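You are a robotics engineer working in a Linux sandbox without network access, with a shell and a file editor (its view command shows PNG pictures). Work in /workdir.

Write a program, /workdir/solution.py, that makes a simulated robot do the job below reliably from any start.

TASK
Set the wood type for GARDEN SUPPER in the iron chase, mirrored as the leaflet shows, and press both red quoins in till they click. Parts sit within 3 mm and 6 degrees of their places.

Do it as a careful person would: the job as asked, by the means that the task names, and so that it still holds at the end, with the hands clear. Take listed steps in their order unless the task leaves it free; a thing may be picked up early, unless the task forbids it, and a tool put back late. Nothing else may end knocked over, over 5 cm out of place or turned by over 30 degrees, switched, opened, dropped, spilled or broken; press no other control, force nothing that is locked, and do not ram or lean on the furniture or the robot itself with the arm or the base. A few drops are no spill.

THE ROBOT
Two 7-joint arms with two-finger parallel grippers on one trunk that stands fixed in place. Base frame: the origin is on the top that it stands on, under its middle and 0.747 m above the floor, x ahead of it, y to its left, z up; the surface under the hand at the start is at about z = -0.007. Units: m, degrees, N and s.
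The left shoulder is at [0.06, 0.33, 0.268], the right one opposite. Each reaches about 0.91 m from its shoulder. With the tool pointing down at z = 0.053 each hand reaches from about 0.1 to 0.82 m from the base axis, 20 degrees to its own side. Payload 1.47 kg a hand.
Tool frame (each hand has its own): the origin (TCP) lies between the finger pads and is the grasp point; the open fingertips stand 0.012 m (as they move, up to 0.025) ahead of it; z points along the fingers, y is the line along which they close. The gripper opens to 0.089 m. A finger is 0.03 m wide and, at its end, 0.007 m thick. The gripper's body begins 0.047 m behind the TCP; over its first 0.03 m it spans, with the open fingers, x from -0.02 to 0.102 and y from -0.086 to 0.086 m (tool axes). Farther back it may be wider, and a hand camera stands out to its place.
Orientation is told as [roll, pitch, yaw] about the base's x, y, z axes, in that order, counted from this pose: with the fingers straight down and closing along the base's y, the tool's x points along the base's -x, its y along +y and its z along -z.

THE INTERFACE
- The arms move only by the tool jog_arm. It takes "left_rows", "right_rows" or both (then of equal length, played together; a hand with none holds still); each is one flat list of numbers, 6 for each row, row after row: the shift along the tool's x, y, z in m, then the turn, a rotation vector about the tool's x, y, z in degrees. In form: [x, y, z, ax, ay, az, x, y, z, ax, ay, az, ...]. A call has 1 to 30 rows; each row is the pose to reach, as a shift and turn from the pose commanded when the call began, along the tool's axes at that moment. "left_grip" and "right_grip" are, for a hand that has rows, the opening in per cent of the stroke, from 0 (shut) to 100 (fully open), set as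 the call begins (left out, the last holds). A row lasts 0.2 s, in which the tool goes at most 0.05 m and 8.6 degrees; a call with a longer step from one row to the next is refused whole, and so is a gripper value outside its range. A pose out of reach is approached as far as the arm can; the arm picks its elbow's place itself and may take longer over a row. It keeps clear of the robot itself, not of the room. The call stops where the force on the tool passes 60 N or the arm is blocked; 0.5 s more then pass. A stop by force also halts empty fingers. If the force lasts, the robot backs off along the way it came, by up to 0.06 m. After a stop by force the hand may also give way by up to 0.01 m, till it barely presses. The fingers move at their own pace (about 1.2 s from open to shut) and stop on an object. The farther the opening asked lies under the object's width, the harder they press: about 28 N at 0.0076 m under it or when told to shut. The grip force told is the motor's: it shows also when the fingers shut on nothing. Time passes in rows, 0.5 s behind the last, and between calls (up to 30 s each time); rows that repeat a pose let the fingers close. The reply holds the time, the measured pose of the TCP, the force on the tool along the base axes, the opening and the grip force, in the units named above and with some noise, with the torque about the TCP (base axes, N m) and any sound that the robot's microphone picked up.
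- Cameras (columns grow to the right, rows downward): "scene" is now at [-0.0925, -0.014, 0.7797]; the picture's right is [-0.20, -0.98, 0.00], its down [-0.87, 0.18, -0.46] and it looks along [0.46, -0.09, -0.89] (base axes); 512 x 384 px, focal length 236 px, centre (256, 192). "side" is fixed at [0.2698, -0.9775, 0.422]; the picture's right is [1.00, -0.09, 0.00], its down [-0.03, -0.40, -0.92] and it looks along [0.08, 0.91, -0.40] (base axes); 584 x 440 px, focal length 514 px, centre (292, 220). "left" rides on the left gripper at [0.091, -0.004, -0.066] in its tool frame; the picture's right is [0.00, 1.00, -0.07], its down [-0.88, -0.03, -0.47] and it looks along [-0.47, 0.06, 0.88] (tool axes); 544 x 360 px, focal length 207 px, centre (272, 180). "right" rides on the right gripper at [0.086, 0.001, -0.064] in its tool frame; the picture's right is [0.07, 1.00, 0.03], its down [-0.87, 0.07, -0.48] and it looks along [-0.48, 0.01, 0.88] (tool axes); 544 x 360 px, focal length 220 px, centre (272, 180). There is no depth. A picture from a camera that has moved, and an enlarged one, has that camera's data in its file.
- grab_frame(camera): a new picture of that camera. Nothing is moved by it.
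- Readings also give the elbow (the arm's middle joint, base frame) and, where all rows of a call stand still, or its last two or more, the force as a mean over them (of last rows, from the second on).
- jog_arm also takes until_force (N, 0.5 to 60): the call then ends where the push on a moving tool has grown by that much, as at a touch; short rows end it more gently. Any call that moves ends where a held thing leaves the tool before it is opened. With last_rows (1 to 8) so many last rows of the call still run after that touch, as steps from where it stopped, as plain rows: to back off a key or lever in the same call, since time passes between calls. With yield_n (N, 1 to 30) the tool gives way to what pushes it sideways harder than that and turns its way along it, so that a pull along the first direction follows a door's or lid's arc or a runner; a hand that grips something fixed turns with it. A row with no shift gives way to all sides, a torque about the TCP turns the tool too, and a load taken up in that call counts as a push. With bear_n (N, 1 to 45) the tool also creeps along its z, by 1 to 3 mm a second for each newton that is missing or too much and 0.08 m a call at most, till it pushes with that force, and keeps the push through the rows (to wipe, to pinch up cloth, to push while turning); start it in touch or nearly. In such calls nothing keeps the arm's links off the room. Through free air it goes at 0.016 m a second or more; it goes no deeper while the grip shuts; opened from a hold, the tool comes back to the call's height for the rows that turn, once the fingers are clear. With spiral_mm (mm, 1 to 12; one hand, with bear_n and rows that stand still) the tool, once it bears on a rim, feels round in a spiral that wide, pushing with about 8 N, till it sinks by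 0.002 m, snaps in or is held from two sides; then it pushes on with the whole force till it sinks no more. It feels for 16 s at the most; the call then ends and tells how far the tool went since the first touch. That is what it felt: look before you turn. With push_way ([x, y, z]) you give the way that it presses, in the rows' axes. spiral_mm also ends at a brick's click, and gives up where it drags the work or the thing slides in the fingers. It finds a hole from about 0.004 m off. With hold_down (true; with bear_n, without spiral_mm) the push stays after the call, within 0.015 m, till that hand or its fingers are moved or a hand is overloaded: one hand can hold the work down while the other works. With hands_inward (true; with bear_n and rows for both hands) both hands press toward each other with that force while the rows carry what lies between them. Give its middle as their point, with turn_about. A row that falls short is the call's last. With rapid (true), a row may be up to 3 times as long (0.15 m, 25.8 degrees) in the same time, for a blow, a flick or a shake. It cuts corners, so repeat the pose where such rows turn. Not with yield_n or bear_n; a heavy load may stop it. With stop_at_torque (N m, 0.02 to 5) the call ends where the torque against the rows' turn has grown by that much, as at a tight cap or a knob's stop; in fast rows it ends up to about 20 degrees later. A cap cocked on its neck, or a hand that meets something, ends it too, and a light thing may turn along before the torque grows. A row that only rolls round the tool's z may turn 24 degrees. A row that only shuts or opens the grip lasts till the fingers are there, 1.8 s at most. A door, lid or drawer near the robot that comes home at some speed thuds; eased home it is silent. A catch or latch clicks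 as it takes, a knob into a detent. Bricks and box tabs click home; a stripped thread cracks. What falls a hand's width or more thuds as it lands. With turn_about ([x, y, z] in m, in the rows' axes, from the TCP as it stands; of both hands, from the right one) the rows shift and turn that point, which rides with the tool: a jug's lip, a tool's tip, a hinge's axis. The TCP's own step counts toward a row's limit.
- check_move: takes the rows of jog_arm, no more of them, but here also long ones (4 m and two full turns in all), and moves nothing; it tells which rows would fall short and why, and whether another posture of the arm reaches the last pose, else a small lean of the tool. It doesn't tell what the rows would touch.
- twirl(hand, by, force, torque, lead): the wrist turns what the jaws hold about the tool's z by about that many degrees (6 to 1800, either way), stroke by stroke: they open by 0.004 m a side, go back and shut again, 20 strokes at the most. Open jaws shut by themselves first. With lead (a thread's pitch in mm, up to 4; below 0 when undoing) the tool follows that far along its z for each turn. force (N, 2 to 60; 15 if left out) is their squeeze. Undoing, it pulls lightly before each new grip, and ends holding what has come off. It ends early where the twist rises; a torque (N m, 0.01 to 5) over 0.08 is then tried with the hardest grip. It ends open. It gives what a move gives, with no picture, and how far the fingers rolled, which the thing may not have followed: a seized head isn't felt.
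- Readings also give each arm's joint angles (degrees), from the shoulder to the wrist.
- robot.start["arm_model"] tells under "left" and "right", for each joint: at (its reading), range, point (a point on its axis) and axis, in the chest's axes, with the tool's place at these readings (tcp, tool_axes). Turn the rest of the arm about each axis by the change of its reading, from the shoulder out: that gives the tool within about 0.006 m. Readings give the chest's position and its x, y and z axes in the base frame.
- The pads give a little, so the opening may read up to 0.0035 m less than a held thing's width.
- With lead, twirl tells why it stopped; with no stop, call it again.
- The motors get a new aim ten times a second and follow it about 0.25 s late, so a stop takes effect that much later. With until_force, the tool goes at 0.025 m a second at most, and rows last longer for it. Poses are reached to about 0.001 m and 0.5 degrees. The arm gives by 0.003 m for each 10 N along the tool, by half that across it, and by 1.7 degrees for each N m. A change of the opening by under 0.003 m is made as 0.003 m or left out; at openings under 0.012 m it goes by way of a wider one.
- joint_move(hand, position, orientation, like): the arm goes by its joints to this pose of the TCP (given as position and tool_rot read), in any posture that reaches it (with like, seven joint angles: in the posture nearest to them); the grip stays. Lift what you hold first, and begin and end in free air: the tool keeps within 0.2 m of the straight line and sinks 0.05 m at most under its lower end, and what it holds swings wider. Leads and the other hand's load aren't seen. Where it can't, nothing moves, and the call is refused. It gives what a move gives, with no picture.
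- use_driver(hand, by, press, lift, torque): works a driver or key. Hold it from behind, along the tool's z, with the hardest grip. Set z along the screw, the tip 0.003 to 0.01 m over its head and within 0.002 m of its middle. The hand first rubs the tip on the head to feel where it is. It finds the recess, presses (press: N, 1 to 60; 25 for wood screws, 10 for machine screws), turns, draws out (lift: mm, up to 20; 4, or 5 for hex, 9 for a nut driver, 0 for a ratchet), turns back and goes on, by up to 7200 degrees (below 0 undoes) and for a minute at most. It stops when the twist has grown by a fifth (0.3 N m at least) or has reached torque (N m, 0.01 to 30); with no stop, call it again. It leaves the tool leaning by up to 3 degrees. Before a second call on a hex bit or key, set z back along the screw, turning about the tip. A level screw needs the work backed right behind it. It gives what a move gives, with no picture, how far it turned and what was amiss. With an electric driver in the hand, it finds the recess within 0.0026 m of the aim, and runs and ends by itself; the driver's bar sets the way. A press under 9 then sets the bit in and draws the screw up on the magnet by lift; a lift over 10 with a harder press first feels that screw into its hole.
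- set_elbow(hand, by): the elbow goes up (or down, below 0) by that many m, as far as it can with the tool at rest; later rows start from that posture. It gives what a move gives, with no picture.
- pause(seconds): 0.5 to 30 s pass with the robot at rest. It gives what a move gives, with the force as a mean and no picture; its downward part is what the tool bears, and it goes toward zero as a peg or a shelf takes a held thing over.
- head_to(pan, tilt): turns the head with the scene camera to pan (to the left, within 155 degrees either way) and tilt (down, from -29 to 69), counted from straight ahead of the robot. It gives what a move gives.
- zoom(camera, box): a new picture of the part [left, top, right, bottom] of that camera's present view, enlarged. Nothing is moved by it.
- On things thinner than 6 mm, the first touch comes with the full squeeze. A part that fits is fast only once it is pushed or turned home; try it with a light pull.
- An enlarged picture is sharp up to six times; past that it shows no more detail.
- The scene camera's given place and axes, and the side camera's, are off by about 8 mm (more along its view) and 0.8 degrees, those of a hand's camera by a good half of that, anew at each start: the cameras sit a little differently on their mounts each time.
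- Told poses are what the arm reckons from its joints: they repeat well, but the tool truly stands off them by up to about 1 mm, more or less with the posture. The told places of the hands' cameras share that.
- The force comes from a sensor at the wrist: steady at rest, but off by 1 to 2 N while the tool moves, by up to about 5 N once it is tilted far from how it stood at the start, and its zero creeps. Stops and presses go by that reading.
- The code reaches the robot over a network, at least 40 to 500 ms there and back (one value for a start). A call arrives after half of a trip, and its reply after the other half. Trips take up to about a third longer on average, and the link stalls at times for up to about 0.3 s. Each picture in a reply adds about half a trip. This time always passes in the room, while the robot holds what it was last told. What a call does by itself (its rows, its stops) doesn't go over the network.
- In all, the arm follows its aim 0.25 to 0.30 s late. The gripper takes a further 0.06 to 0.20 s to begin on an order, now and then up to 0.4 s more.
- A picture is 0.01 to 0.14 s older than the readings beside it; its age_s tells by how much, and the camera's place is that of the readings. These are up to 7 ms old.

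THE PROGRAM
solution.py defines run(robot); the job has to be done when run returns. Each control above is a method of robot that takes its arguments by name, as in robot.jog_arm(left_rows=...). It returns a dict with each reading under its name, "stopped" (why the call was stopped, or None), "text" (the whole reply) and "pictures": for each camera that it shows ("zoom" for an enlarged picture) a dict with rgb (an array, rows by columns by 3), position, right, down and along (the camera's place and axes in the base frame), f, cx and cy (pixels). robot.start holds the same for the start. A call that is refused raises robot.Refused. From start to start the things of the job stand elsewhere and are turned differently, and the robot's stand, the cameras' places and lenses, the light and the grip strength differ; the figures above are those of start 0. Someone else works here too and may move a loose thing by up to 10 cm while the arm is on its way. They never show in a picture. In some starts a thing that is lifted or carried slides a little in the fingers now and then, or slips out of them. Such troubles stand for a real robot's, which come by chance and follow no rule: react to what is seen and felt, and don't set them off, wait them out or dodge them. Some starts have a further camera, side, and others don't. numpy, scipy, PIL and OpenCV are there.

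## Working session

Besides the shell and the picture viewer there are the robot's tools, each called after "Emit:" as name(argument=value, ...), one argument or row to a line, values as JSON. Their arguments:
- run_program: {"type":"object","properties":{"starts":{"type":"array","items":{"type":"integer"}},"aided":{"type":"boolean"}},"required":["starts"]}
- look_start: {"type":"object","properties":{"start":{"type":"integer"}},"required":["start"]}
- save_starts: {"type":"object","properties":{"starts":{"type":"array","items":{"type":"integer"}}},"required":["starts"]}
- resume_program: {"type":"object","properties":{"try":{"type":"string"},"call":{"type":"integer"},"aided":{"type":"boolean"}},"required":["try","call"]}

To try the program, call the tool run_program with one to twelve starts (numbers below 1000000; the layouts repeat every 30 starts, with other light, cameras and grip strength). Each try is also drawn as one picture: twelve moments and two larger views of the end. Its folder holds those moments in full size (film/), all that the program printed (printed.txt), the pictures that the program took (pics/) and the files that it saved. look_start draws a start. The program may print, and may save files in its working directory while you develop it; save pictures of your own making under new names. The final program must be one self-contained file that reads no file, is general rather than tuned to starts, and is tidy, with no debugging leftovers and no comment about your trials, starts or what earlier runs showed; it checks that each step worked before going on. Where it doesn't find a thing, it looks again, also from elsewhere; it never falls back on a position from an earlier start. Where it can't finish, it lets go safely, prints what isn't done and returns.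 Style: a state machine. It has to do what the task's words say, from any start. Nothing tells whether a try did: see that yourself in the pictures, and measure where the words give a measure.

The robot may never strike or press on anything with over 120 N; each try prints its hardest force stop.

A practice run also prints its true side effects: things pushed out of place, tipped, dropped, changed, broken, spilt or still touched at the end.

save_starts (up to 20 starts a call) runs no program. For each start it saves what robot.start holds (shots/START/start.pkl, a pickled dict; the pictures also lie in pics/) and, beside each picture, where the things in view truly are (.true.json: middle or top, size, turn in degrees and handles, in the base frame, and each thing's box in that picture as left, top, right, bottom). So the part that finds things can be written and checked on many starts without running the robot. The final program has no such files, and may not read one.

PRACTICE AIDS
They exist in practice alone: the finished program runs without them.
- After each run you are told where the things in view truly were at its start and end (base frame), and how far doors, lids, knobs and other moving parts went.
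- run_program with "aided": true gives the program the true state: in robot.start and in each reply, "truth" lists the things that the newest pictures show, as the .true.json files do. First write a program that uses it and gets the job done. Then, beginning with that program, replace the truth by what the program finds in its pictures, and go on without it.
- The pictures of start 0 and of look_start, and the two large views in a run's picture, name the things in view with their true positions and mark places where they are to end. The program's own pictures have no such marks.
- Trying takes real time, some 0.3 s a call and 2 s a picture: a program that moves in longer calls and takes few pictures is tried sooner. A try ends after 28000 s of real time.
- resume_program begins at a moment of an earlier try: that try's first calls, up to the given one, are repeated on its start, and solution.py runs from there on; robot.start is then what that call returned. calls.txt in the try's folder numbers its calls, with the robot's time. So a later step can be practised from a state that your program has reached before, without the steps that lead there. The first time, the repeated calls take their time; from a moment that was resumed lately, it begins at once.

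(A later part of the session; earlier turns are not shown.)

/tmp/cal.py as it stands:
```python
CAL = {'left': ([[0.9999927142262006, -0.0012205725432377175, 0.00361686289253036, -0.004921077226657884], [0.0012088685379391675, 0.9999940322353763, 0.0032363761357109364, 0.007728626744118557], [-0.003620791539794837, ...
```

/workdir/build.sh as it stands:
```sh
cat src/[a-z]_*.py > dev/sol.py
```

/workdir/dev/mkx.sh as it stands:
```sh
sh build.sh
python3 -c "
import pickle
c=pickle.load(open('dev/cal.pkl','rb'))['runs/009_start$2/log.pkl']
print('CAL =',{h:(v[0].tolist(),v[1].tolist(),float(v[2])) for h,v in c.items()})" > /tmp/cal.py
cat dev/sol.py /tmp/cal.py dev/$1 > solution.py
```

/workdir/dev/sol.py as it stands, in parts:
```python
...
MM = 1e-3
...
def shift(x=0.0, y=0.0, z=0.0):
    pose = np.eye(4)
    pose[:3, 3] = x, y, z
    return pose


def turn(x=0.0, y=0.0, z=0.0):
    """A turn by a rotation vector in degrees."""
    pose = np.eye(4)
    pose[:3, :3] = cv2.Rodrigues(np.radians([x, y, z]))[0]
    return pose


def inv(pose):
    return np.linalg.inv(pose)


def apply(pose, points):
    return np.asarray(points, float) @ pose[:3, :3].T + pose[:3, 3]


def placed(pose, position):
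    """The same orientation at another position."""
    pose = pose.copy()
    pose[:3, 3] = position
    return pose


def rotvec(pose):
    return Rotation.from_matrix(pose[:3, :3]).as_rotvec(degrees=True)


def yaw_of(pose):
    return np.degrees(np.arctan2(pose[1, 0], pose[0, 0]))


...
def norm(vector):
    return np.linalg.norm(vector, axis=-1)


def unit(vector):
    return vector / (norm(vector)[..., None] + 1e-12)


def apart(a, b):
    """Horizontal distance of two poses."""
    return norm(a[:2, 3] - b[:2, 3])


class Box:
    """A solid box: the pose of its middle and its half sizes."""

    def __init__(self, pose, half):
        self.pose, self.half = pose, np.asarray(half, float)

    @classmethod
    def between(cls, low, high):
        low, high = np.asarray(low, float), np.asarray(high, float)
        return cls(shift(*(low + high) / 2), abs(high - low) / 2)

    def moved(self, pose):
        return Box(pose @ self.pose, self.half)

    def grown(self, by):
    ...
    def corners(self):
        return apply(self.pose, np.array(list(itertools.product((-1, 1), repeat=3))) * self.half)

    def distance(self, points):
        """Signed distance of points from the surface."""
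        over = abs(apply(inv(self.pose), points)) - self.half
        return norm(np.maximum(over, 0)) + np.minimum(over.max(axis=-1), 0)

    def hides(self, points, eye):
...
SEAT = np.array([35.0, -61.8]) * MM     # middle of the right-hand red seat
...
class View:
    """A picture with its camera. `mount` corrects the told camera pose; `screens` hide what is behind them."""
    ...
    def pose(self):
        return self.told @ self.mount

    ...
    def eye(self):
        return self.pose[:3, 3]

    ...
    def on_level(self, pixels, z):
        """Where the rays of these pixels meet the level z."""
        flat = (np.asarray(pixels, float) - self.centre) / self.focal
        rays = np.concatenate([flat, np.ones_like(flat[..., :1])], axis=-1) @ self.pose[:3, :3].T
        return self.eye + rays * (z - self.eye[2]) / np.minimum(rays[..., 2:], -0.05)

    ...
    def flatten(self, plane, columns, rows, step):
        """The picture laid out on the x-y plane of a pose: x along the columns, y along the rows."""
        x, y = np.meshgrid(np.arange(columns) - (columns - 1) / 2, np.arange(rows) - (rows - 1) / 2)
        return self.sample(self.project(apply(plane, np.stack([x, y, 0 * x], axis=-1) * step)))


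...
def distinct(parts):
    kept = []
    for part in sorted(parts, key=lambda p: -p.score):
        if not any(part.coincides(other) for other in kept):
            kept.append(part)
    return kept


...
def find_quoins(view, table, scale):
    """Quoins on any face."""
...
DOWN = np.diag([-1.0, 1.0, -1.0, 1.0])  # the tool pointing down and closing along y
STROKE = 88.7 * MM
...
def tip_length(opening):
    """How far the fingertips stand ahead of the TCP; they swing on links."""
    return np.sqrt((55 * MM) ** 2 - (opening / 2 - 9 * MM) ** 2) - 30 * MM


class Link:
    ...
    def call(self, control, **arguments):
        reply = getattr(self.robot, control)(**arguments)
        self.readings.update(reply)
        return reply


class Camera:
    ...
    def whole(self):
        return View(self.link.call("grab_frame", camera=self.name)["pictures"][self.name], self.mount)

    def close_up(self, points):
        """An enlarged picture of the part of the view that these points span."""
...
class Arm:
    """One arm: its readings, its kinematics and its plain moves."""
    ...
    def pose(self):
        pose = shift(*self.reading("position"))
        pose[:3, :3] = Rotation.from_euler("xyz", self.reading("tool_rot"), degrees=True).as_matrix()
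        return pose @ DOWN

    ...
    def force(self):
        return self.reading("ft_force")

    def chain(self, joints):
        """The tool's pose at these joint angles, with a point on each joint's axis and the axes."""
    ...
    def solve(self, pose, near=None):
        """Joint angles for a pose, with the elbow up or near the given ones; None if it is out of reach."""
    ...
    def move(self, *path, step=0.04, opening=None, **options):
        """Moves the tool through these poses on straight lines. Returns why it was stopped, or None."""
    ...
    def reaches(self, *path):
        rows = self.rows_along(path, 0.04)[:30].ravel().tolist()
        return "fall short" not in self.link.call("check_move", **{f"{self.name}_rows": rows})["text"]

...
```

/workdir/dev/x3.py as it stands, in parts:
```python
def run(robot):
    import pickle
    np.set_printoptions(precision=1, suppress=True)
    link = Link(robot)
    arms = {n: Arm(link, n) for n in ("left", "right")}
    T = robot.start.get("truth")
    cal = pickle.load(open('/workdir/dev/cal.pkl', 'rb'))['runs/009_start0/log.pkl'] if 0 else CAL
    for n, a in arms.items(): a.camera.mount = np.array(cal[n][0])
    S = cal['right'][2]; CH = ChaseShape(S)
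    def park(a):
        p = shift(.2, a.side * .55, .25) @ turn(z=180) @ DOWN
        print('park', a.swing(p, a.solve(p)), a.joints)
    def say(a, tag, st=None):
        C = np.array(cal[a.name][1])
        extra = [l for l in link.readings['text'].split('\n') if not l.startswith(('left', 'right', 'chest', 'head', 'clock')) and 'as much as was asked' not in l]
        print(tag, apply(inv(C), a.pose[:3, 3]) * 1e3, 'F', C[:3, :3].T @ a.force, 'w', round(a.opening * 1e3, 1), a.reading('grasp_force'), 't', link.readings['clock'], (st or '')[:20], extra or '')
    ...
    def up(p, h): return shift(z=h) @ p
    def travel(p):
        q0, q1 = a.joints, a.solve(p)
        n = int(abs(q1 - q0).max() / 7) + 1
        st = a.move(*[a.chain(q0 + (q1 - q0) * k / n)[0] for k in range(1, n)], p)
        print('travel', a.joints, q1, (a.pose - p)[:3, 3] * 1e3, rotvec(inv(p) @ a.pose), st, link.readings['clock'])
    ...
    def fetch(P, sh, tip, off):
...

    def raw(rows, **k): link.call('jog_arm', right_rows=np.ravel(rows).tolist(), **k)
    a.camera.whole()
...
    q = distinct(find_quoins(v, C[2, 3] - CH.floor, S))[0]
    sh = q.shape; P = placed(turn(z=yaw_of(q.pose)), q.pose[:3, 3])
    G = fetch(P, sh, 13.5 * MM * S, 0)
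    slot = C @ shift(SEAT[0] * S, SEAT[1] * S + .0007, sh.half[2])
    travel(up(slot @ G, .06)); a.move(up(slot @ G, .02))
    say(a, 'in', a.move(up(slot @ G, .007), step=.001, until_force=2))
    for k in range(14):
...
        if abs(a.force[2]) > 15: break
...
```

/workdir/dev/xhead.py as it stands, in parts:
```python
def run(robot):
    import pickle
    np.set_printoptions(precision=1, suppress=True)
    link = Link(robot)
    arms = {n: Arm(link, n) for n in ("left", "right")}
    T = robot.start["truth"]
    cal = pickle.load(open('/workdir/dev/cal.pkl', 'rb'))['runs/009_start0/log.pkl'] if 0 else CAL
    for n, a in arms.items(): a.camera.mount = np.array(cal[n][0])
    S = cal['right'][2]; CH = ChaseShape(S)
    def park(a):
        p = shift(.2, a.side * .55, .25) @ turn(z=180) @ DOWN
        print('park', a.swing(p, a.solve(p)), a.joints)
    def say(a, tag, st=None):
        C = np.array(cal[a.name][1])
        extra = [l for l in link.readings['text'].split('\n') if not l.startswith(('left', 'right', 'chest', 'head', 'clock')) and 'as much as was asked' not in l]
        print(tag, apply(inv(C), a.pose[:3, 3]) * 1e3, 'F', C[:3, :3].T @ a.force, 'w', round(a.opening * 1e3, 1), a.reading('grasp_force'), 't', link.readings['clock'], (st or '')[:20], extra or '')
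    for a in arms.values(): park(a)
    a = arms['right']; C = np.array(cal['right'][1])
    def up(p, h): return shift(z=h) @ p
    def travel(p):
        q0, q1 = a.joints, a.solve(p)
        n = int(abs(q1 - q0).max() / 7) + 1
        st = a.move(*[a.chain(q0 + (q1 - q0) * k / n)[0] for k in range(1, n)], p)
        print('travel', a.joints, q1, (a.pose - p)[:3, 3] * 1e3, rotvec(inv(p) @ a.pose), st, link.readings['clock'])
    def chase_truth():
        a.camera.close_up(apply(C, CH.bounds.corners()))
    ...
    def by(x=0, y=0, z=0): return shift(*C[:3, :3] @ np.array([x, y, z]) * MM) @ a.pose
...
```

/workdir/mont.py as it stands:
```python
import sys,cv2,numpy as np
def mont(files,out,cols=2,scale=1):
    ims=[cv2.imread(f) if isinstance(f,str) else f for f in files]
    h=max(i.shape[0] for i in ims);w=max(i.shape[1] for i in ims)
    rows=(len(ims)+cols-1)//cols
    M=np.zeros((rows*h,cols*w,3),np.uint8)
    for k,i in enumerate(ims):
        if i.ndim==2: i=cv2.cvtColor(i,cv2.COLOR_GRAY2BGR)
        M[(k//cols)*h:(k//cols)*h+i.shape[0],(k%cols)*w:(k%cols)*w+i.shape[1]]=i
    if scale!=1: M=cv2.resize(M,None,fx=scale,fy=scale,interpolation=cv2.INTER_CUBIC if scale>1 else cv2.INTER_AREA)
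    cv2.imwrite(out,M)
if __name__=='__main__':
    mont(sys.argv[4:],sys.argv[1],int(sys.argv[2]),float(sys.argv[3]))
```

View /workdir/runs/012_start0/film.png

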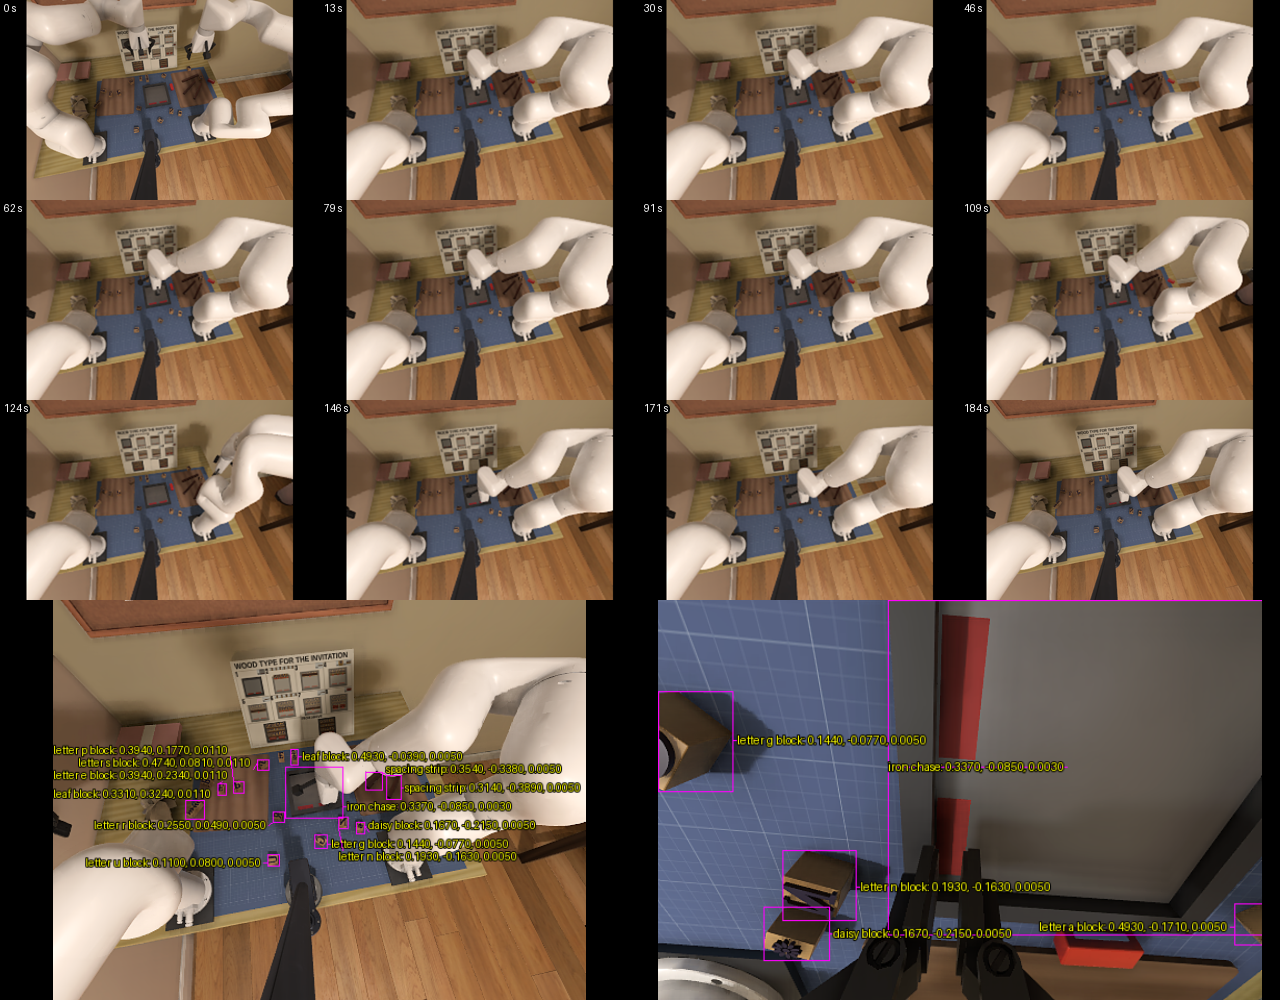

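```bash
cd /workdir && python3 - <<'EOF'
head=open('dev/xhead.py').read().replace("    for a in arms.values(): park(a)\n","").replace('robot.start["truth"]','robot.start.get("truth")')
body='''
    def raw(rows, **k): link.call('jog_arm', right_rows=np.ravel(rows).tolist(), **k)
    a.camera.whole()
    a.move(up(a.pose, .1), opening=STROKE)
    v = a.camera.whole()
    q = distinct(find_quoins(v, C[2, 3] - CH.floor, S)); print([(p.pose[:3,3]*1e3, p.score) for p in q])
    q = min(q, key=lambda p: p.pose[1, 3])
    a.move(placed(a.pose, q.pose[:3, 3] + (0, 0, .1)))
    v = a.camera.close_up(q.pose[:3, 3] + Box(np.eye(4), (.05, .05, .01)).corners())
    q = distinct(find_quoins(v, C[2, 3] - CH.floor, S))[0]
    sh = q.shape; P = placed(turn(z=yaw_of(q.pose)), q.pose[:3, 3])
    G = fetch(P, sh, 13.5 * MM * S, 0)
    slot = C @ shift(SEAT[0] * S, SEAT[1] * S + .0007, sh.half[2])
    travel(up(slot @ G, .06)); a.move(up(slot @ G, .02))
    say(a, 'in', a.move(up(slot @ G, .007), step=.001, until_force=2))
    for k in range(14):
        raw([[0, 0, .001, 0, 0, 0]]); say(a, 'press')
        if abs(a.force[2]) > 15: break
    for k in range(10):
        raw([[0, 0, -.0015, 0, 0, 0]]); say(a, 'pull')
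'''
open('dev/x3.py','w').write(head+body)
EOF
sh dev/mkx.sh x3.py 0
```

```text
(no output)
```

Emit:
resume_program(
  try="012_start0",
  call=76,
  aided=true,
)

```text
start 0: the program ran to its end; ended at 182 s after 37 calls; force stops 0; side effects: forme quoin1 is still touched; picture: runs/013_start0/film.png
truly, at the start (base frame, m): iron chase middle [0.337, -0.085, 0.003], turned -89.0 degrees; letter g block middle [0.144, -0.077, 0.005], turned -43.0 degrees; letter a block middle [0.493, -0.171, 0.005], turned 142.0 degrees; letter r block middle [0.255, 0.049, 0.005], turned -20.0 degrees; letter d block middle [0.414, -0.443, 0.011], turned -99.0 degrees; letter e block middle [0.394, 0.234, 0.011], turned 82.0 degrees; letter n block middle [0.193, -0.163, 0.005], turned -107.0 degrees; spacing strip middle [0.354, -0.338, 0.005], turned 129.0 degrees; leaf block middle [0.493, -0.039, 0.005], turned 1.0 degrees; daisy block middle [0.167, -0.215, 0.005], turned 157.0 degrees; leaf block middle [0.331, 0.324, 0.011], turned -38.0 degrees; spacing strip middle [0.314, -0.389, 0.005], turned 142.0 degrees; letter s block middle [0.474, 0.081, 0.011], turned -146.0 degrees; letter u block middle [0.11, 0.08, 0.005], turned -3.0 degrees; letter p block middle [0.527, -0.383, 0.008], turned -85.0 degrees; letter p block middle [0.394, 0.177, 0.011], turned 101.0 degrees
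truly, at the end (base frame, m): iron chase middle [0.337, -0.085, 0.003], turned -89.0 degrees; letter g block middle [0.144, -0.077, 0.005], turned -43.0 degrees; letter a block middle [0.493, -0.171, 0.005], turned 142.0 degrees; letter r block middle [0.255, 0.049, 0.005], turned -20.0 degrees; letter d block middle [0.414, -0.443, 0.011], turned -99.0 degrees; letter e block middle [0.394, 0.234, 0.011], turned 82.0 degrees; letter n block middle [0.193, -0.163, 0.005], turned -107.0 degrees; spacing strip middle [0.354, -0.338, 0.005], turned 129.0 degrees; leaf block middle [0.493, -0.039, 0.005], turned 1.0 degrees; daisy block middle [0.167, -0.215, 0.005], turned 157.0 degrees; leaf block middle [0.331, 0.324, 0.011], turned -38.0 degrees; spacing strip middle [0.314, -0.389, 0.005], turned 142.0 degrees; letter s block middle [0.474, 0.081, 0.011], turned -146.0 degrees; letter u block middle [0.11, 0.08, 0.005], turned -3.0 degrees; letter p block middle [0.527, -0.383, 0.008], turned -85.0 degrees; letter p block middle [0.394, 0.177, 0.011], turned 101.0 degrees
[(array([ 468.7, -536.6,    6.9]), np.float64(0.9928571428571429)), (array([ 366.1, -204.7,    8. ]), np.float64(0.6931818181818182)), (array([269.6, -57.6,   4.6]), np.float64(0.6923076923076923))]
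travel [-57.1   9.6  30.9 129.1  -7.5  43.1 123.2] [-26.7   8.4   0.  129.3  -0.   42.3 117.6] [-0.2  0.8  1.3] [-0.1  0.2 -0.1] None 134.6
at [451.9 129.3  30.1] F [-0.2  0.2  0.5] w 34.7 0.0 t 136.5  
grip [451.9 129.   29.9] F [-0.4  0.3  0.3] w 18.9 22.7 t 138.2  
lift [452.2 129.1 100. ] F [-0.4  0.2 -0.1] w 18.9 22.3 t 139.7  
travel [  9.1 -26.6  38.6 160.6  23.8  43.2 -64.1] [ 44.2 -21.5   0.  161.3  -0.   40.2 -46.3] [-1.1  0.1 -0.2] [-0.2 -0.1 -0.4] None 151.6
in [ 36.1 -63.6  46.1] F [-0.3  0.2 -0.1] w 18.9 22.4 t 156.4  
press [ 36.  -63.7  44.6] F [-0.2  0.2  0. ] w 18.9 22.1 t 157.6  
press [ 36.3 -64.1  43.6] F [-0.2  0.1  0.1] w 18.9 21.5 t 158.7  
press [ 36.3 -64.5  42.2] F [-0.2 -1.  -0.1] w 18.9 23.0 t 159.9  
press [ 36.3 -64.4  42.4] F [ 0.2 -2.1 -0.2] w 18.9 22.4 t 161.0  
press [ 36.5 -64.2  41.1] F [-0.1 -3.5  0. ] w 18.9 22.5 t 162.1  
press [ 36.1 -64.4  40.6] F [ 0.3 -2.2  1.7] w 18.9 21.9 t 163.4  
press [ 36.2 -64.1  40.5] F [-0.  -3.8  4.3] w 18.9 22.2 t 164.5  
press [ 36.  -64.3  40.4] F [ 1.1 -3.3  6.8] w 18.9 22.3 t 165.6  
press [ 36.4 -64.7  39.3] F [ 1.5 -6.2  9.8] w 18.9 23.0 t 166.8  ['heard: snap']
press [ 36.4 -64.7  39.3] F [ 1.8 -6.  11.4] w 18.9 22.5 t 167.9  
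press [ 36.4 -64.7  39.3] F [ 2.9 -7.2 14.5] w 18.9 22.4 t 169.0  
press [ 36.4 -64.7  39.3] F [ 4.1 -8.3 18.3] w 18.9 22.2 t 170.2  
pull [ 36.4 -64.7  39.3] F [ 3.  -7.2 14.9] w 18.9 22.3 t 171.3  
pull [ 36.4 -64.7  39.3] F [ 1.8 -6.1 11.4] w 18.9 22.3 t 172.4  
pull [ 36.5 -64.7  39.3] F [-0.2 -3.9  4.5] w 18.9 21.8 t 173.5  
pull [ 36.5 -64.7  39.3] F [-1.2 -2.6  1.1] w 18.9 22.6 t 174.7  
pull [ 36.5 -64.8  39.3] F [-3.2 -0.2 -5.7] w 18.9 22.5 t 175.8  
pull [ 36.5 -64.8  39.3] F [-4.1  1.1 -9.2] w 18.9 22.9 t 176.9  
pull [ 36.7 -64.5  44.2] F [-0.8 -1.1 -0.1] w 18.9 22.0 t 178.0  ['heard: pop']
pull [ 36.5 -63.9  46. ] F [-0.1  0.5 -0.1] w 18.9 22.4 t 179.2  
pull [ 36.5 -63.8  47.1] F [-0.4  0.5 -0.2] w 18.9 22.5 t 180.3  
pull [ 36.7 -64.2  49.1] F [-0.2  0.2 -0.3] w 18.9 22.1 t 181.5
```

```bash
cd /workdir && python3 - <<'EOF'
head=open('dev/xhead.py').read()
body='''
    log = []
    travel(C @ shift(0, -CH.outer[1] - .022, .1) @ DOWN); a.move(a.pose, opening=.004)
    L = tip_length(a.opening)
    for depth in (1, 2, 4, 7, 10, 12, 14, 16, 18):
        p = C @ shift(0, -CH.outer[1] - .019, CH.height + L - depth * MM) @ DOWN
        a.move(p); st = a.move(by(y=13), step=.001, until_force=1.5)
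        q = apply(inv(C), a.pose[:3, 3]); print('depth', round((CH.height + L - q[2]) * 1e3, 1), 'thick', round((-CH.outer[1] - q[1] - a.opening / 2) * 1e3, 1), a.force, bool(st))
    print(link.readings['text'])
    a.move(by(y=-5)); a.move(by(z=100), opening=.03)
    for yaw in (180, 90):
        travel(shift(.3, -.3, .05) @ turn(z=yaw) @ DOWN)
        r = link.call('zoom', camera='side', box=[180, 0, 400, 300]); log.append((r['pictures']['zoom'], a.pose, a.joints))
    park(a); log.append((link.call('grab_frame', camera='side')['pictures']['side'], a.pose, a.joints))
    travel(shift(.36, -.3, .15) @ turn(z=180) @ DOWN)
    rng = np.random.default_rng(0); res = []
    for k in range(420):
        mode = k % 3
        c = np.array([(.06, -.33), (-.05, 0), (.06, .33)][mode]); az = rng.uniform(-90, 90) if mode < 2 else rng.uniform(-90, 30)
        r = rng.uniform(.08, .2) + .04 * (mode == 1)
        tip = shift(*c, 0) @ turn(z=az) @ shift(r, 0, .008)
        lean = rng.choice([0, 15, 30, 45, 60] if mode == 0 else [0, 0, 15, 30, 45])
        p = tip @ turn(z=rng.uniform(-50, 50)) @ turn(y=lean) @ turn(z=180 * rng.integers(2) * (lean < 35)) @ DOWN @ shift(z=-.024)
        leg = inv(a.pose) @ p
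        res.append((mode, p, lean, r, link.call('check_move', right_rows=[*leg[:3, 3], *rotvec(leg)])['text']))
    pickle.dump((log, res, {k: v for k, v in robot.start.items() if k != 'pictures'}), open('log.pkl', 'wb'))
'''
open('dev/x4.py','w').write(head+body)
EOF
sh dev/mkx.sh x4.py 0
```

```text
(no output)
```

Emit:
run_program(
  starts=[0],
  aided=true,
)

```text
start 0: the program ran to its end; ended at 235 s after 453 calls; force stops 0; side effects: none; picture: runs/014_start0/film.png
truly, at the start (base frame, m): iron chase middle [0.337, -0.085, 0.003], turned -89.0 degrees; letter g block middle [0.144, -0.077, 0.005], turned -43.0 degrees; letter a block middle [0.493, -0.171, 0.005], turned 142.0 degrees; letter r block middle [0.255, 0.049, 0.005], turned -20.0 degrees; letter d block middle [0.414, -0.443, 0.011], turned -99.0 degrees; letter e block middle [0.394, 0.234, 0.011], turned 82.0 degrees; letter n block middle [0.193, -0.163, 0.005], turned -107.0 degrees; spacing strip middle [0.354, -0.338, 0.005], turned 129.0 degrees; leaf block middle [0.493, -0.039, 0.005], turned 1.0 degrees; daisy block middle [0.167, -0.215, 0.005], turned 157.0 degrees; leaf block middle [0.331, 0.324, 0.011], turned -38.0 degrees; spacing strip middle [0.314, -0.389, 0.005], turned 142.0 degrees; letter s block middle [0.474, 0.081, 0.011], turned -146.0 degrees; letter u block middle [0.11, 0.08, 0.005], turned -3.0 degrees; letter p block middle [0.527, -0.383, 0.008], turned -85.0 degrees; letter p block middle [0.394, 0.177, 0.011], turned 101.0 degrees
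truly, at the end (base frame, m): iron chase middle [0.337, -0.085, 0.003], turned -89.0 degrees; letter g block middle [0.144, -0.077, 0.005], turned -43.0 degrees; letter a block middle [0.493, -0.171, 0.005], turned 142.0 degrees; letter r block middle [0.255, 0.049, 0.005], turned -20.0 degrees; letter d block middle [0.414, -0.443, 0.011], turned -99.0 degrees; letter e block middle [0.394, 0.234, 0.011], turned 82.0 degrees; letter n block middle [0.193, -0.163, 0.005], turned -107.0 degrees; spacing strip middle [0.354, -0.338, 0.005], turned 129.0 degrees; leaf block middle [0.493, -0.039, 0.005], turned 1.0 degrees; daisy block middle [0.167, -0.215, 0.005], turned 157.0 degrees; leaf block middle [0.331, 0.324, 0.011], turned -38.0 degrees; spacing strip middle [0.314, -0.389, 0.005], turned 142.0 degrees; letter s block middle [0.474, 0.081, 0.011], turned -146.0 degrees; letter u block middle [0.11, 0.08, 0.005], turned -3.0 degrees; letter p block middle [0.527, -0.383, 0.008], turned -85.0 degrees; letter p block middle [0.394, 0.177, 0.011], turned 101.0 degrees
park True [-55.  -44.3  -2.1 150.   -1.5  74.2 -56. ]
park True [-55.2 -44.1  -1.9 149.9  -1.3  74.1 -56. ]
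travel [ 10.9 -32.   49.  160.1  33.1  47.4 -59.3] [ 55.8 -22.3   0.  161.8  -0.   40.5 -34.7] [-2.5  0.  -0. ] [0.2 0.  0. ] None 11.7
depth -0.0 thick 6.6 [-0.2 -0.1  0.1] True
depth 2.8 thick 7.5 [-1.7  0.5  0.8] True
depth 3.6 thick 7.5 [-0.8  0.7  0. ] True
depth 6.9 thick 7.8 [-0.7  0.6  0.9] True
depth 7.3 thick 13.8 [ 0.  -0.2  1. ] True
depth 7.5 thick 13.6 [0.4 0.1 0.6] True
depth 7.7 thick 13.0 [-0.3 -0.6  1.4] True
depth 7.8 thick 12.2 [ 0.  -0.5  1.2] True
depth 7.8 thick 11.6 [ 0.  -0.6  1.7] True
clock: 44.4
left_position: [0.1996, 0.5499, 0.2499]
left_tool_rot: [0.0, 0.0, 179.9]
left_ft_force: [0.0, -0.1, -0.1]
left_torque: [0.04, 0.0, 0.01]
left_gripper_width: 0.0887
left_grasp_force: 0.0
left_joint angles: [-54.9, -44.2, -2.1, 149.9, -1.6, 74.3, -56.1]
left_elbow: [-0.037, 0.1951, 0.515]
right_position: [0.2338, -0.0848, 0.0296]
right_tool_rot: [1.4, -0.3, -90.2]
right_ft_force: [0.0, -0.6, 1.7]
right_torque: [-0.05, -0.03, -0.01]
right_gripper_width: 0.0047
right_grasp_force: 0.0
right_joint angles: [-1.9, -10.9, 62.9, 163.2, 22.0, 22.9, -49.5]
right_elbow: [0.029, -0.282, 0.56]
right joints allow a turn about the tool's z of: [260.0, -130.0]
chest position: [-0.0001, 0.0001, 0.2679]
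chest axes: [[1.0, 0.0, 0.0], [0.0, 1.0, 0.0], [0.0, 0.0, 1.0]]
head pan, tilt: [-11.7, 62.3]
stopped in row 3 (right hand): the force on the tool changed by as much as was asked; the commanded pose now lies on the row's line, as far along as the tool got
travel [-24.6 -28.   41.7 172.6  34.3  34.  -15.8] [  7.1 -23.7   0.  174.4  -0.   29.3   7.1] [-0.3 -0.6 -0.7] [ 0.1 -0.2  0.2] None 52.0
travel [-27.9 -30.1  46.6 172.3  37.9  35.5  72. ] [  7.1 -23.7   0.  174.4  -0.   29.3  97.1] [0.4 0.4 0.5] [ 0.1  0.4 -0.3] None 57.0
park True [-54.9 -44.3  -2.1 149.9  -1.5  74.3 -56. ]
travel [-31.7 -34.1  37.2 155.7  24.4  55.1 -14. ] [  5.7 -27.7   0.  156.6  -0.   51.1   5.7] [ 0.1 -0.2 -0.4] [-0.   0.1  0.1] None 65.3
```

```bash
cd /workdir && cat > /tmp/a.py <<'EOF'
import sys,pickle,re;sys.path.insert(0,'dev');sys.path.insert(0,'.')
from sol import *
from mont import mont
log,res,st=pickle.load(open('runs/014_start0/log.pkl','rb'))
ims=[]
for pic,pose,q in log[:2]:
    v=View(pic);pl=shift(*pose[:3,3])@shift(z=.13)@turn(x=-90)
    im=np.clip(v.flatten(pl,600,720,.0005)[:,:,::-1]*1.3,0,255).astype(np.uint8).copy()
    for k in range(-140,141,20): cv2.line(im,(300+2*k,0),(300+2*k,8),(0,255,255));cv2.putText(im,str(k),(290+2*k,20),0,.35,(0,255,255))
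    for k in range(-40,301,20): cv2.line(im,(0,620-2*k),(8,620-2*k),(0,255,255));cv2.putText(im,str(k),(10,624-2*k),0,.35,(0,255,255))
    for i in range(-140,141,20):
        for k in range(-40,301,20): im[620-2*k,300+2*i]=(0,255,255)
    ims.append(im)
ims.append(log[2][0]['rgb'][:,:,::-1])
mont(ims,'/tmp/m.png',3)
from collections import Counter
def cls(t): return 'ok' if 'fall short' not in t else 'no' if 'no clear posture' in t or 'no posture' in t else 'alt'
print(Counter(re.sub(r'[-\d.]+','#',t[4])[30:] for t in res).most_common(14))
for m in range(3):
    for lean in (0,15,30,45,60):
        R=sorted((r,cls(t)) for mode,p,l,r,t in res if mode==m and l==lean)
        print(m,lean,' '.join('%d%s'%(r*1e3,{'ok':'+','no':'-','alt':'~'}[c]) for r,c in R))
EOF
python3 /tmp/a.py
```

```text
[('', 204), ('ow # (row #: the arm would meet the other arm; short by # m and # degrees; no clear posture reaches the last pose from here; it does with the tool turned by [#, #, #] degrees about the base axes)', 54), ("ow # (row #: the arm would meet the robot's body; short by # m and # degrees; another posture of the arm reaches the last pose)", 29), ("ow # (row #: the arm would meet the robot's body; short by # m and # degrees; no clear posture reaches the last pose from here; it does with the tool turned by [#, #, #] degrees about the base axes)", 25), ('ow # (row #: joint #, # at its end (# is at the shoulder); short by # m and # degrees; no clear posture reaches the last pose from here; it does with the tool turned by [#, #, #] degrees about the base axes)', 21), ('ow # (row #: joint #, # at its end (# is at the shoulder); short by # m and # degrees; another posture of the arm reaches the last pose)', 18), ('ow # (row #: the arm would meet the other arm; short by # m and # degrees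; no clear posture reaches the last pose from here)', 17), ("ow # (row #: the arm would meet the robot's body; short by # m and # degrees; no clear posture reaches the last pose from here)", 15), ('ow # (row #: joint #, # at its end (# is at the shoulder); short by # m and # degrees; no clear posture reaches the last pose from here)', 12), ('ow # (row #: the arm is stretched; short by # m and # degrees; no clear posture reaches the last pose from here)', 8), ('ow # (row #: joint # at its end (# is at the shoulder); short by # m and # degrees; another posture of the arm reaches the last pose)', 6), ('ow # (row #: joint # at its end (# is at the shoulder); short by # m and # degrees; no clear posture reaches the last pose from here)', 4), ('ow # (row #: the arm is stretched; short by # m and # degrees; no clear posture reaches the last pose from here; it does with the tool turned by [#, #, #] degrees about the base axes)', 3), ('ow # (row #: joint # at its end (# is at the shoulder); short by # m and # degrees; no clear posture reaches the last pose from here; it does with the tool turned by [#, #, #] degrees about the base axes)', 2)]
0 0 81- 84- 89- 90- 95- 97- 98- 99- 107- 118- 124- 125- 129~ 146- 147- 147~ 167~ 172~ 173- 184~ 186+ 189+ 194+ 195+ 198+
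0 15 80- 86- 88- 91- 95~ 103- 107~ 111+ 112- 117+ 119~ 130- 130+ 132+ 134- 135- 137~ 138+ 140~ 172+ 196+
0 30 81- 83- 83- 89- 90+ 106+ 109+ 115+ 119+ 119+ 124+ 125+ 126+ 126+ 128+ 130+ 131+ 134+ 136+ 137+ 146+ 147+ 149+ 152+ 154+ 169+ 172+ 172+ 174+ 178+ 179+ 181+ 185+ 195+ 198+ 198+
0 45 84- 103+ 106~ 109+ 111~ 118+ 118+ 132+ 139+ 141- 141+ 145+ 146+ 149+ 150+ 150+ 151+ 153+ 158~ 158+ 168+ 173+ 176+ 177+ 178+ 190+ 193+ 193+ 195+ 199+
0 60 89~ 90+ 90+ 96~ 103+ 109+ 111+ 115+ 125+ 131+ 138+ 142+ 143+ 150+ 150+ 150+ 152+ 153+ 163+ 164- 165+ 166+ 169+ 180+ 183+ 186+ 189+ 192+
1 0 121+ 122- 123+ 126~ 126- 137- 138+ 140+ 141+ 149+ 149~ 149+ 155~ 156~ 160~ 165+ 169~ 170+ 171~ 171~ 175- 178+ 182- 184+ 184- 184- 188~ 188+ 190~ 191- 198~ 199~ 204~ 208+ 209+ 210- 211- 214~ 216+ 217- 217~ 217~ 218~ 219+ 224- 227~ 232+ 235- 236~ 236~ 236- 238+
1 15 120- 122- 132~ 135- 136- 138+ 143~ 146+ 148~ 152- 154~ 154~ 155+ 155- 163~ 185- 187+ 194~ 199+ 201+ 201- 205- 210+ 215+ 224~ 229-
1 30 125- 127- 135~ 140- 142+ 146+ 147- 148~ 150- 151- 152+ 158+ 159+ 161~ 162- 169~ 170+ 171~ 186+ 188- 192- 195- 198+ 205- 210- 211- 212- 219+ 219+ 219- 226+ 239+
1 45 121- 126~ 130- 138~ 138+ 147+ 153- 154+ 156+ 161- 164- 167+ 167- 168~ 169+ 174~ 175+ 181- 186+ 197- 198~ 200+ 203+ 204- 204- 207- 208+ 212+ 215+ 232-
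1 60 
2 0 80- 81- 81- 82- 85- 85- 94- 94- 102- 103- 103- 108- 109- 110- 116- 118- 118- 122- 124- 125- 127- 130- 133- 134- 137- 141- 147- 147- 148- 151- 154- 154- 158- 164- 167- 171- 174- 177- 180- 180- 183- 186+ 186+ 188+ 189+ 190+ 191- 192+ 192+ 193-
2 15 80- 87- 89- 91- 92- 105- 112- 113- 115+ 122- 127- 131- 135+ 139+ 148+ 151+ 152+ 158+ 169+ 179- 181+ 184- 185+ 189+ 190+ 192+ 195+ 196+
2 30 82- 82+ 88- 92- 100- 101- 103+ 118+ 121~ 122- 124+ 138+ 144+ 149+ 152+ 155+ 162- 163+ 165- 175+ 175+ 182+ 187+ 188- 192+ 193- 196+ 198-
2 45 81- 87- 91- 97- 99- 101+ 102+ 102+ 102+ 114+ 114+ 117- 119+ 121- 122- 125+ 127- 128+ 132+ 141- 143+ 147+ 148- 156+ 162+ 164- 166+ 176+ 179+ 181- 182+ 187+ 193+ 198+
2 60 
```

View /tmp/m.png

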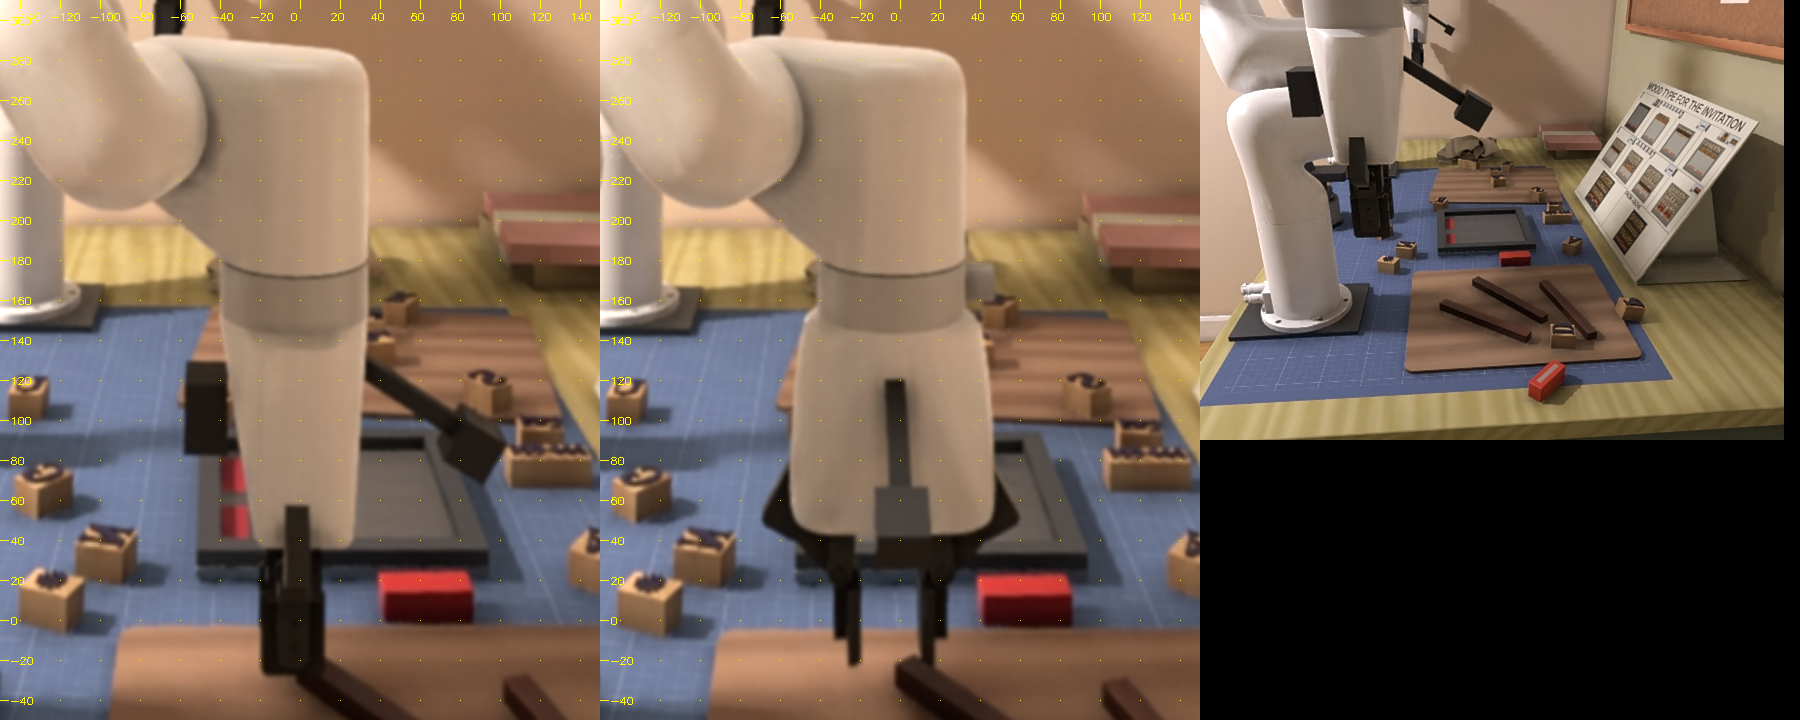

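```bash
cd /workdir && python3 -c "
import pickle
from mont import mont
ims=pickle.load(open('/tmp/ims.pkl','rb'))
import numpy as np
mont([np.clip(255*(ims[i]/255.)**.7,0,255).astype('uint8') for i in (16,17,24,25,34,43,51,52,7)],'/tmp/m.png',3,1)"
```

```text
(no output)
```

View /tmp/m.png

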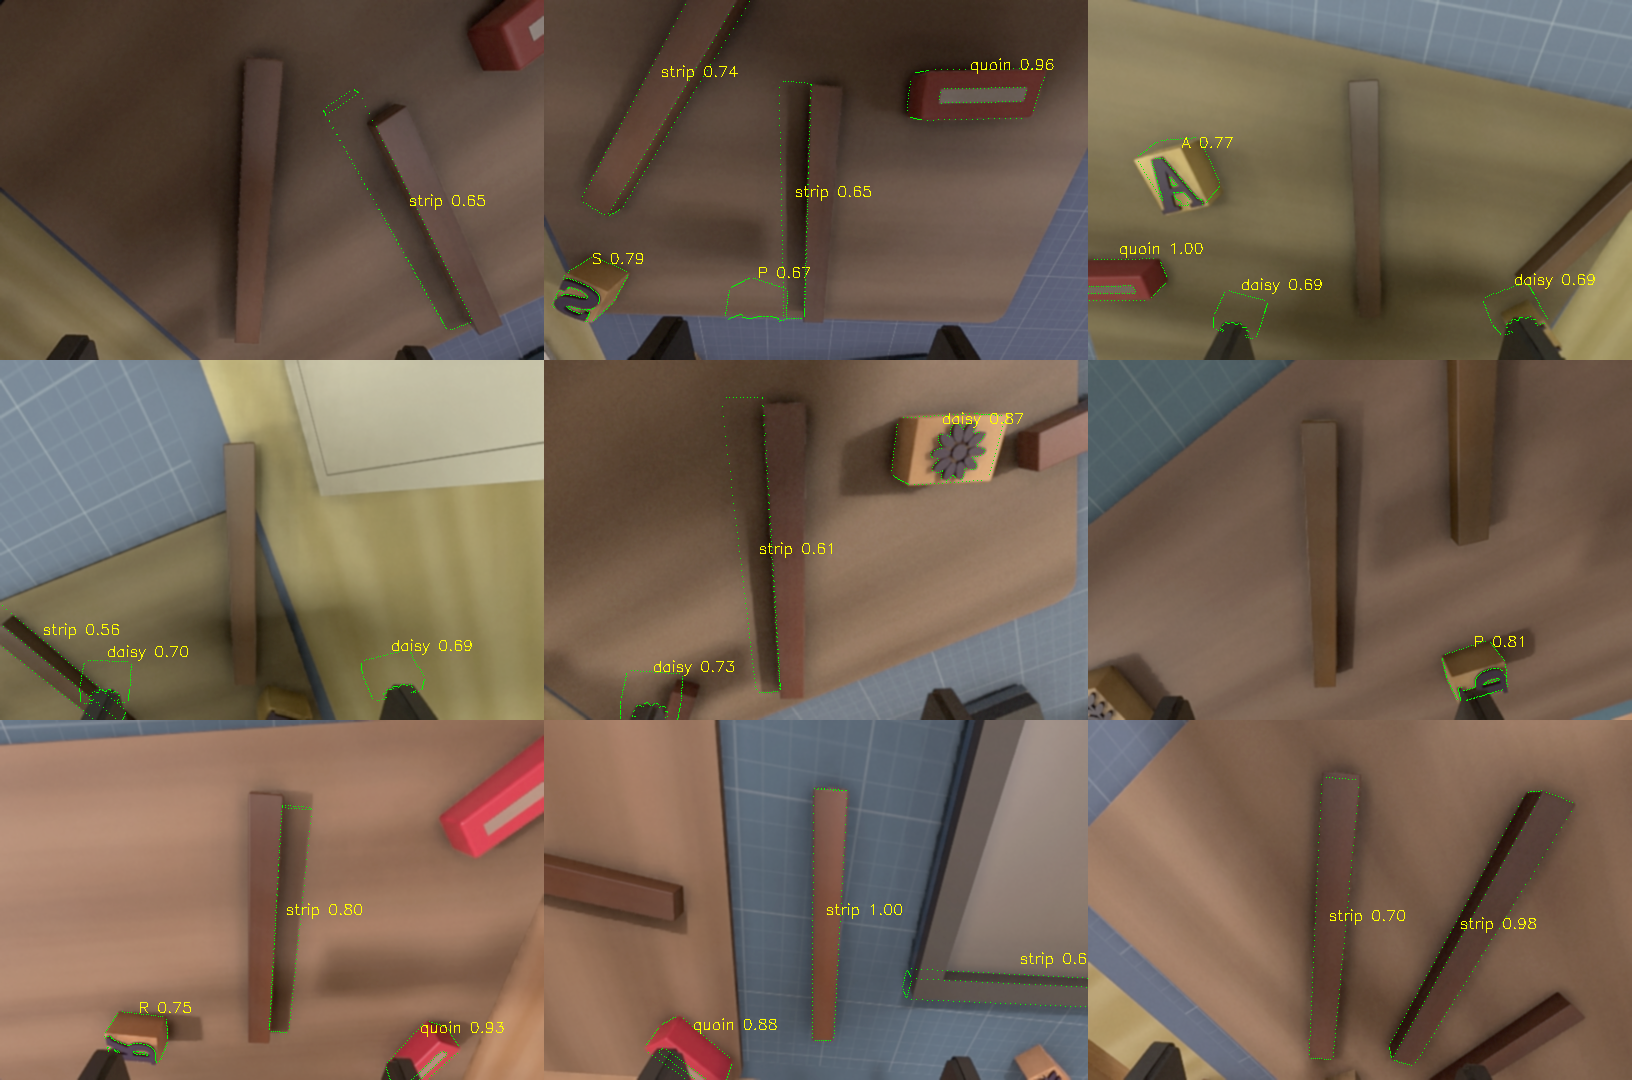

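```bash
cd /workdir && python3 - <<'EOF'
import re
s=open('src/a_base.py').read()
s=s.replace('''    """A solid box: the pose of its middle and its half sizes."""

    def __init__(self, pose, half):
        self.pose, self.half = pose, np.asarray(half, float)
''','''    """A solid box: the pose of its middle, its half sizes and a rounded padding that counts for distances."""

    def __init__(self, pose, half, padding=0.0):
        self.pose, self.half, self.padding = pose, np.asarray(half, float), padding
''').replace('''    def between(cls, low, high):
        low, high = np.asarray(low, float), np.asarray(high, float)
        return cls(shift(*(low + high) / 2), abs(high - low) / 2)

    def moved(self, pose):
        return Box(pose @ self.pose, self.half)
''','''    def between(cls, low, high, padding=0.0):
        low, high = np.asarray(low, float), np.asarray(high, float)
        return cls(shift(*(low + high) / 2), abs(high - low) / 2, padding)

    def moved(self, pose):
        return Box(pose @ self.pose, self.half, self.padding)
''').replace("np.minimum(over.max(axis=-1), 0)\n","np.minimum(over.max(axis=-1), 0) - self.padding\n")
s=s.replace('''def apart(a, b):''','''def levelled(pose):
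    return placed(turn(z=yaw_of(pose)), pose[:3, 3])


def between(one, other, part):
    """The pose that part of the way from one to the other."""
    leg = inv(one) @ other
    return one @ shift(*leg[:3, 3] * part) @ turn(*rotvec(leg) * part)


def angle_between(one, other):
    return norm(rotvec(inv(one) @ other))


def grid(*axes):
    return np.array(list(itertools.product(*axes)), float)


def apart(a, b):''')
s=s.replace("apply(self.pose, np.array(list(itertools.product((-1, 1), repeat=3))) * self.half)","apply(self.pose, grid((-1, 1), (-1, 1), (-1, 1)) * self.half)")
open('src/a_base.py','w').write(s)
EOF
cat > /tmp/hand.py <<'EOF'
def hand_spheres(opening):
    tip, gap = tip_length(opening) / MM, opening / 2 / MM
    side = np.vstack([
        grid(range(-15, 16, 5), (gap, gap + 7.5), tip - np.array([0, 8, 16, 24, 32]), [0]),
        grid((-8, 0, 8), [gap + 14], tip - np.array([7.5, 16, 24, 32]), [0]),
        grid((-6, 6), [gap + 8], [tip - 42], [11]), [(0, gap + 26, tip - 61, 12), (0, gap + 38, tip - 72, 12)],
        [(0, 22, -72, 31), (0, 15, -112, 37)]])
    middle = [(-40, 0, -105, 26), (95, 0, -78, 21), (60, 0, -110, 10), (0, 0, -165, 42), (0, 0, -210, 42), (0, 0, -255, 45)]
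    return np.vstack([side, side * (1, -1, 1, 1), middle]) * MM
EOF
cat > /tmp/a.py <<'EOF'
import sys,pickle,re;sys.path.insert(0,'dev');sys.path.insert(0,'.')
from sol import *
import sol
exec(open('/tmp/hand.py').read())
np.set_printoptions(precision=3,suppress=True)
log,res,st=pickle.load(open('runs/014_start0/log.pkl','rb'))
v=View(log[2][0]); a,b=v.on_level([(437,281),(375,190)],-.007); print(a,b,norm(a-b))
n=unit(a-b)
for p,px in ((a,(558,121)),(b,(449,83))):
    r=v.on_level(px,0)-v.eye; X=v.eye+r*((p-v.eye)@n)/(r@n); print(X, np.degrees(np.arctan2(norm((X-p)[:2]),(X-p)[2])),norm(X-p))
class L: readings=st
sol.Camera=lambda *a:None
A=Arm(L,'right')
def cls(t): return '+' if 'fall short' not in t else '-' if 'no clear posture' in t or 'no posture' in t else '~'
fx={'base':[Box.between((.06,y,0),(.06,y,.27),.055) for y in (.33,-.33)],'mast':[Box.between((-.06,0,0),(-.04,0,.8),.03)]}
for m in range(3):
    out=[]
    for mode,p,l,r,t in res:
        if mode!=m: continue
        q=A.solve(p)
        if q is None: out.append((999,cls(t)));continue
        S=hand_spheres(.03);pts=apply(p,S[:,:3]);_,P,_=A.chain(q)
        pts=np.vstack([pts,np.linspace(P[4],P[3],6)]);rad=np.r_[S[:,3],[.05]*6]
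        d=np.array([b.distance(pts)-rad for k in fx for b in fx[k]]);i=np.unravel_index(d.argmin(),d.shape)
        out.append((int(d.min()*1e3),cls(t)+('m' if i[0]==2 else '')+('F' if i[1]>=len(S) else 'c' if i[1]==len(S)-5 else '')))
    print(m,' '.join('%d%s'%o for o in sorted(out) if o[0]<70 and o[0]>-15 or o[0]<999 and o[0]>0 and o[1][0]=='-'), 'noik',''.join(sorted(o[1] for o in out if o[0]==999)))
EOF
sh build.sh; python3 /tmp/a.py
```

```text
[ 0.57  -0.269 -0.007] [ 0.569  0.162 -0.007] 0.4313867437034299
[ 0.721 -0.269  0.254] 30.047455788359702 0.30162844044910686
[0.721 0.162 0.243] 31.288329919039427 0.292190130060091
0 -11-m 6- 21+ 27+c 30+ 34+c 38+F 38+m 41+ 41+F 42+F 51+ 53+ 54+F 57+F 60+ 60+ noik ++++++++++++++++++++++++++++++++++++++++++++++++++++++++++++++-----------------------------~~~~~~~~~~~~~~
1 -13-mF -13-mF -12- -12-mF -5+mF 0-mF 0-mF 1-mc 1-mc 2-c 3- 3-mF 7+mF 7+mc 10- 12~mc 14-mF 15+F 15- 16+F 17- 18~F 21-F 22+F 29~mc 33+F 34~F 35~mc 36+F 36- 36~mc 38-m 42-mF 42~mc 43+mc 43-mF 43~mc 44+F 44~mc 44~mc 45+F 45~mc 46~mc 49+m 50+F 50-m 51+mc 53+mF 56+mc 58- 59+mc 60~mc 63~F 63~F 64+F 68+mc noik +++---------------------~~~~~~~~~~~~~~~
2 -14- -14-c -13-m -11- -11-c -10- -9-c -9-c -9-c -7- -6-c -4-c -4-c -4-c -4-c -3-c -2-F -1-F 0- 0- 0-c 0-c 1- 2+c 2-c 3- 3- 5- 6- 6- 7- 9- 10-c 13+ 16+c 16-c 17-c 20+c 21- 23+ 23+c 24-mF 26+c 26-mF 27+ 28- 29+ 29+ 31- 32- 34+c 34-c 39- 42+ 42+c 43+c 43+c 44+ 44+c 47+ 47+c 47-c 48+mF 50-mF 51+c 52- 53+ 53+ 53+c 53+c 54+mF 58+ 63+ 64+m 66+ 67+ 67+ noik ++----------------------~
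```

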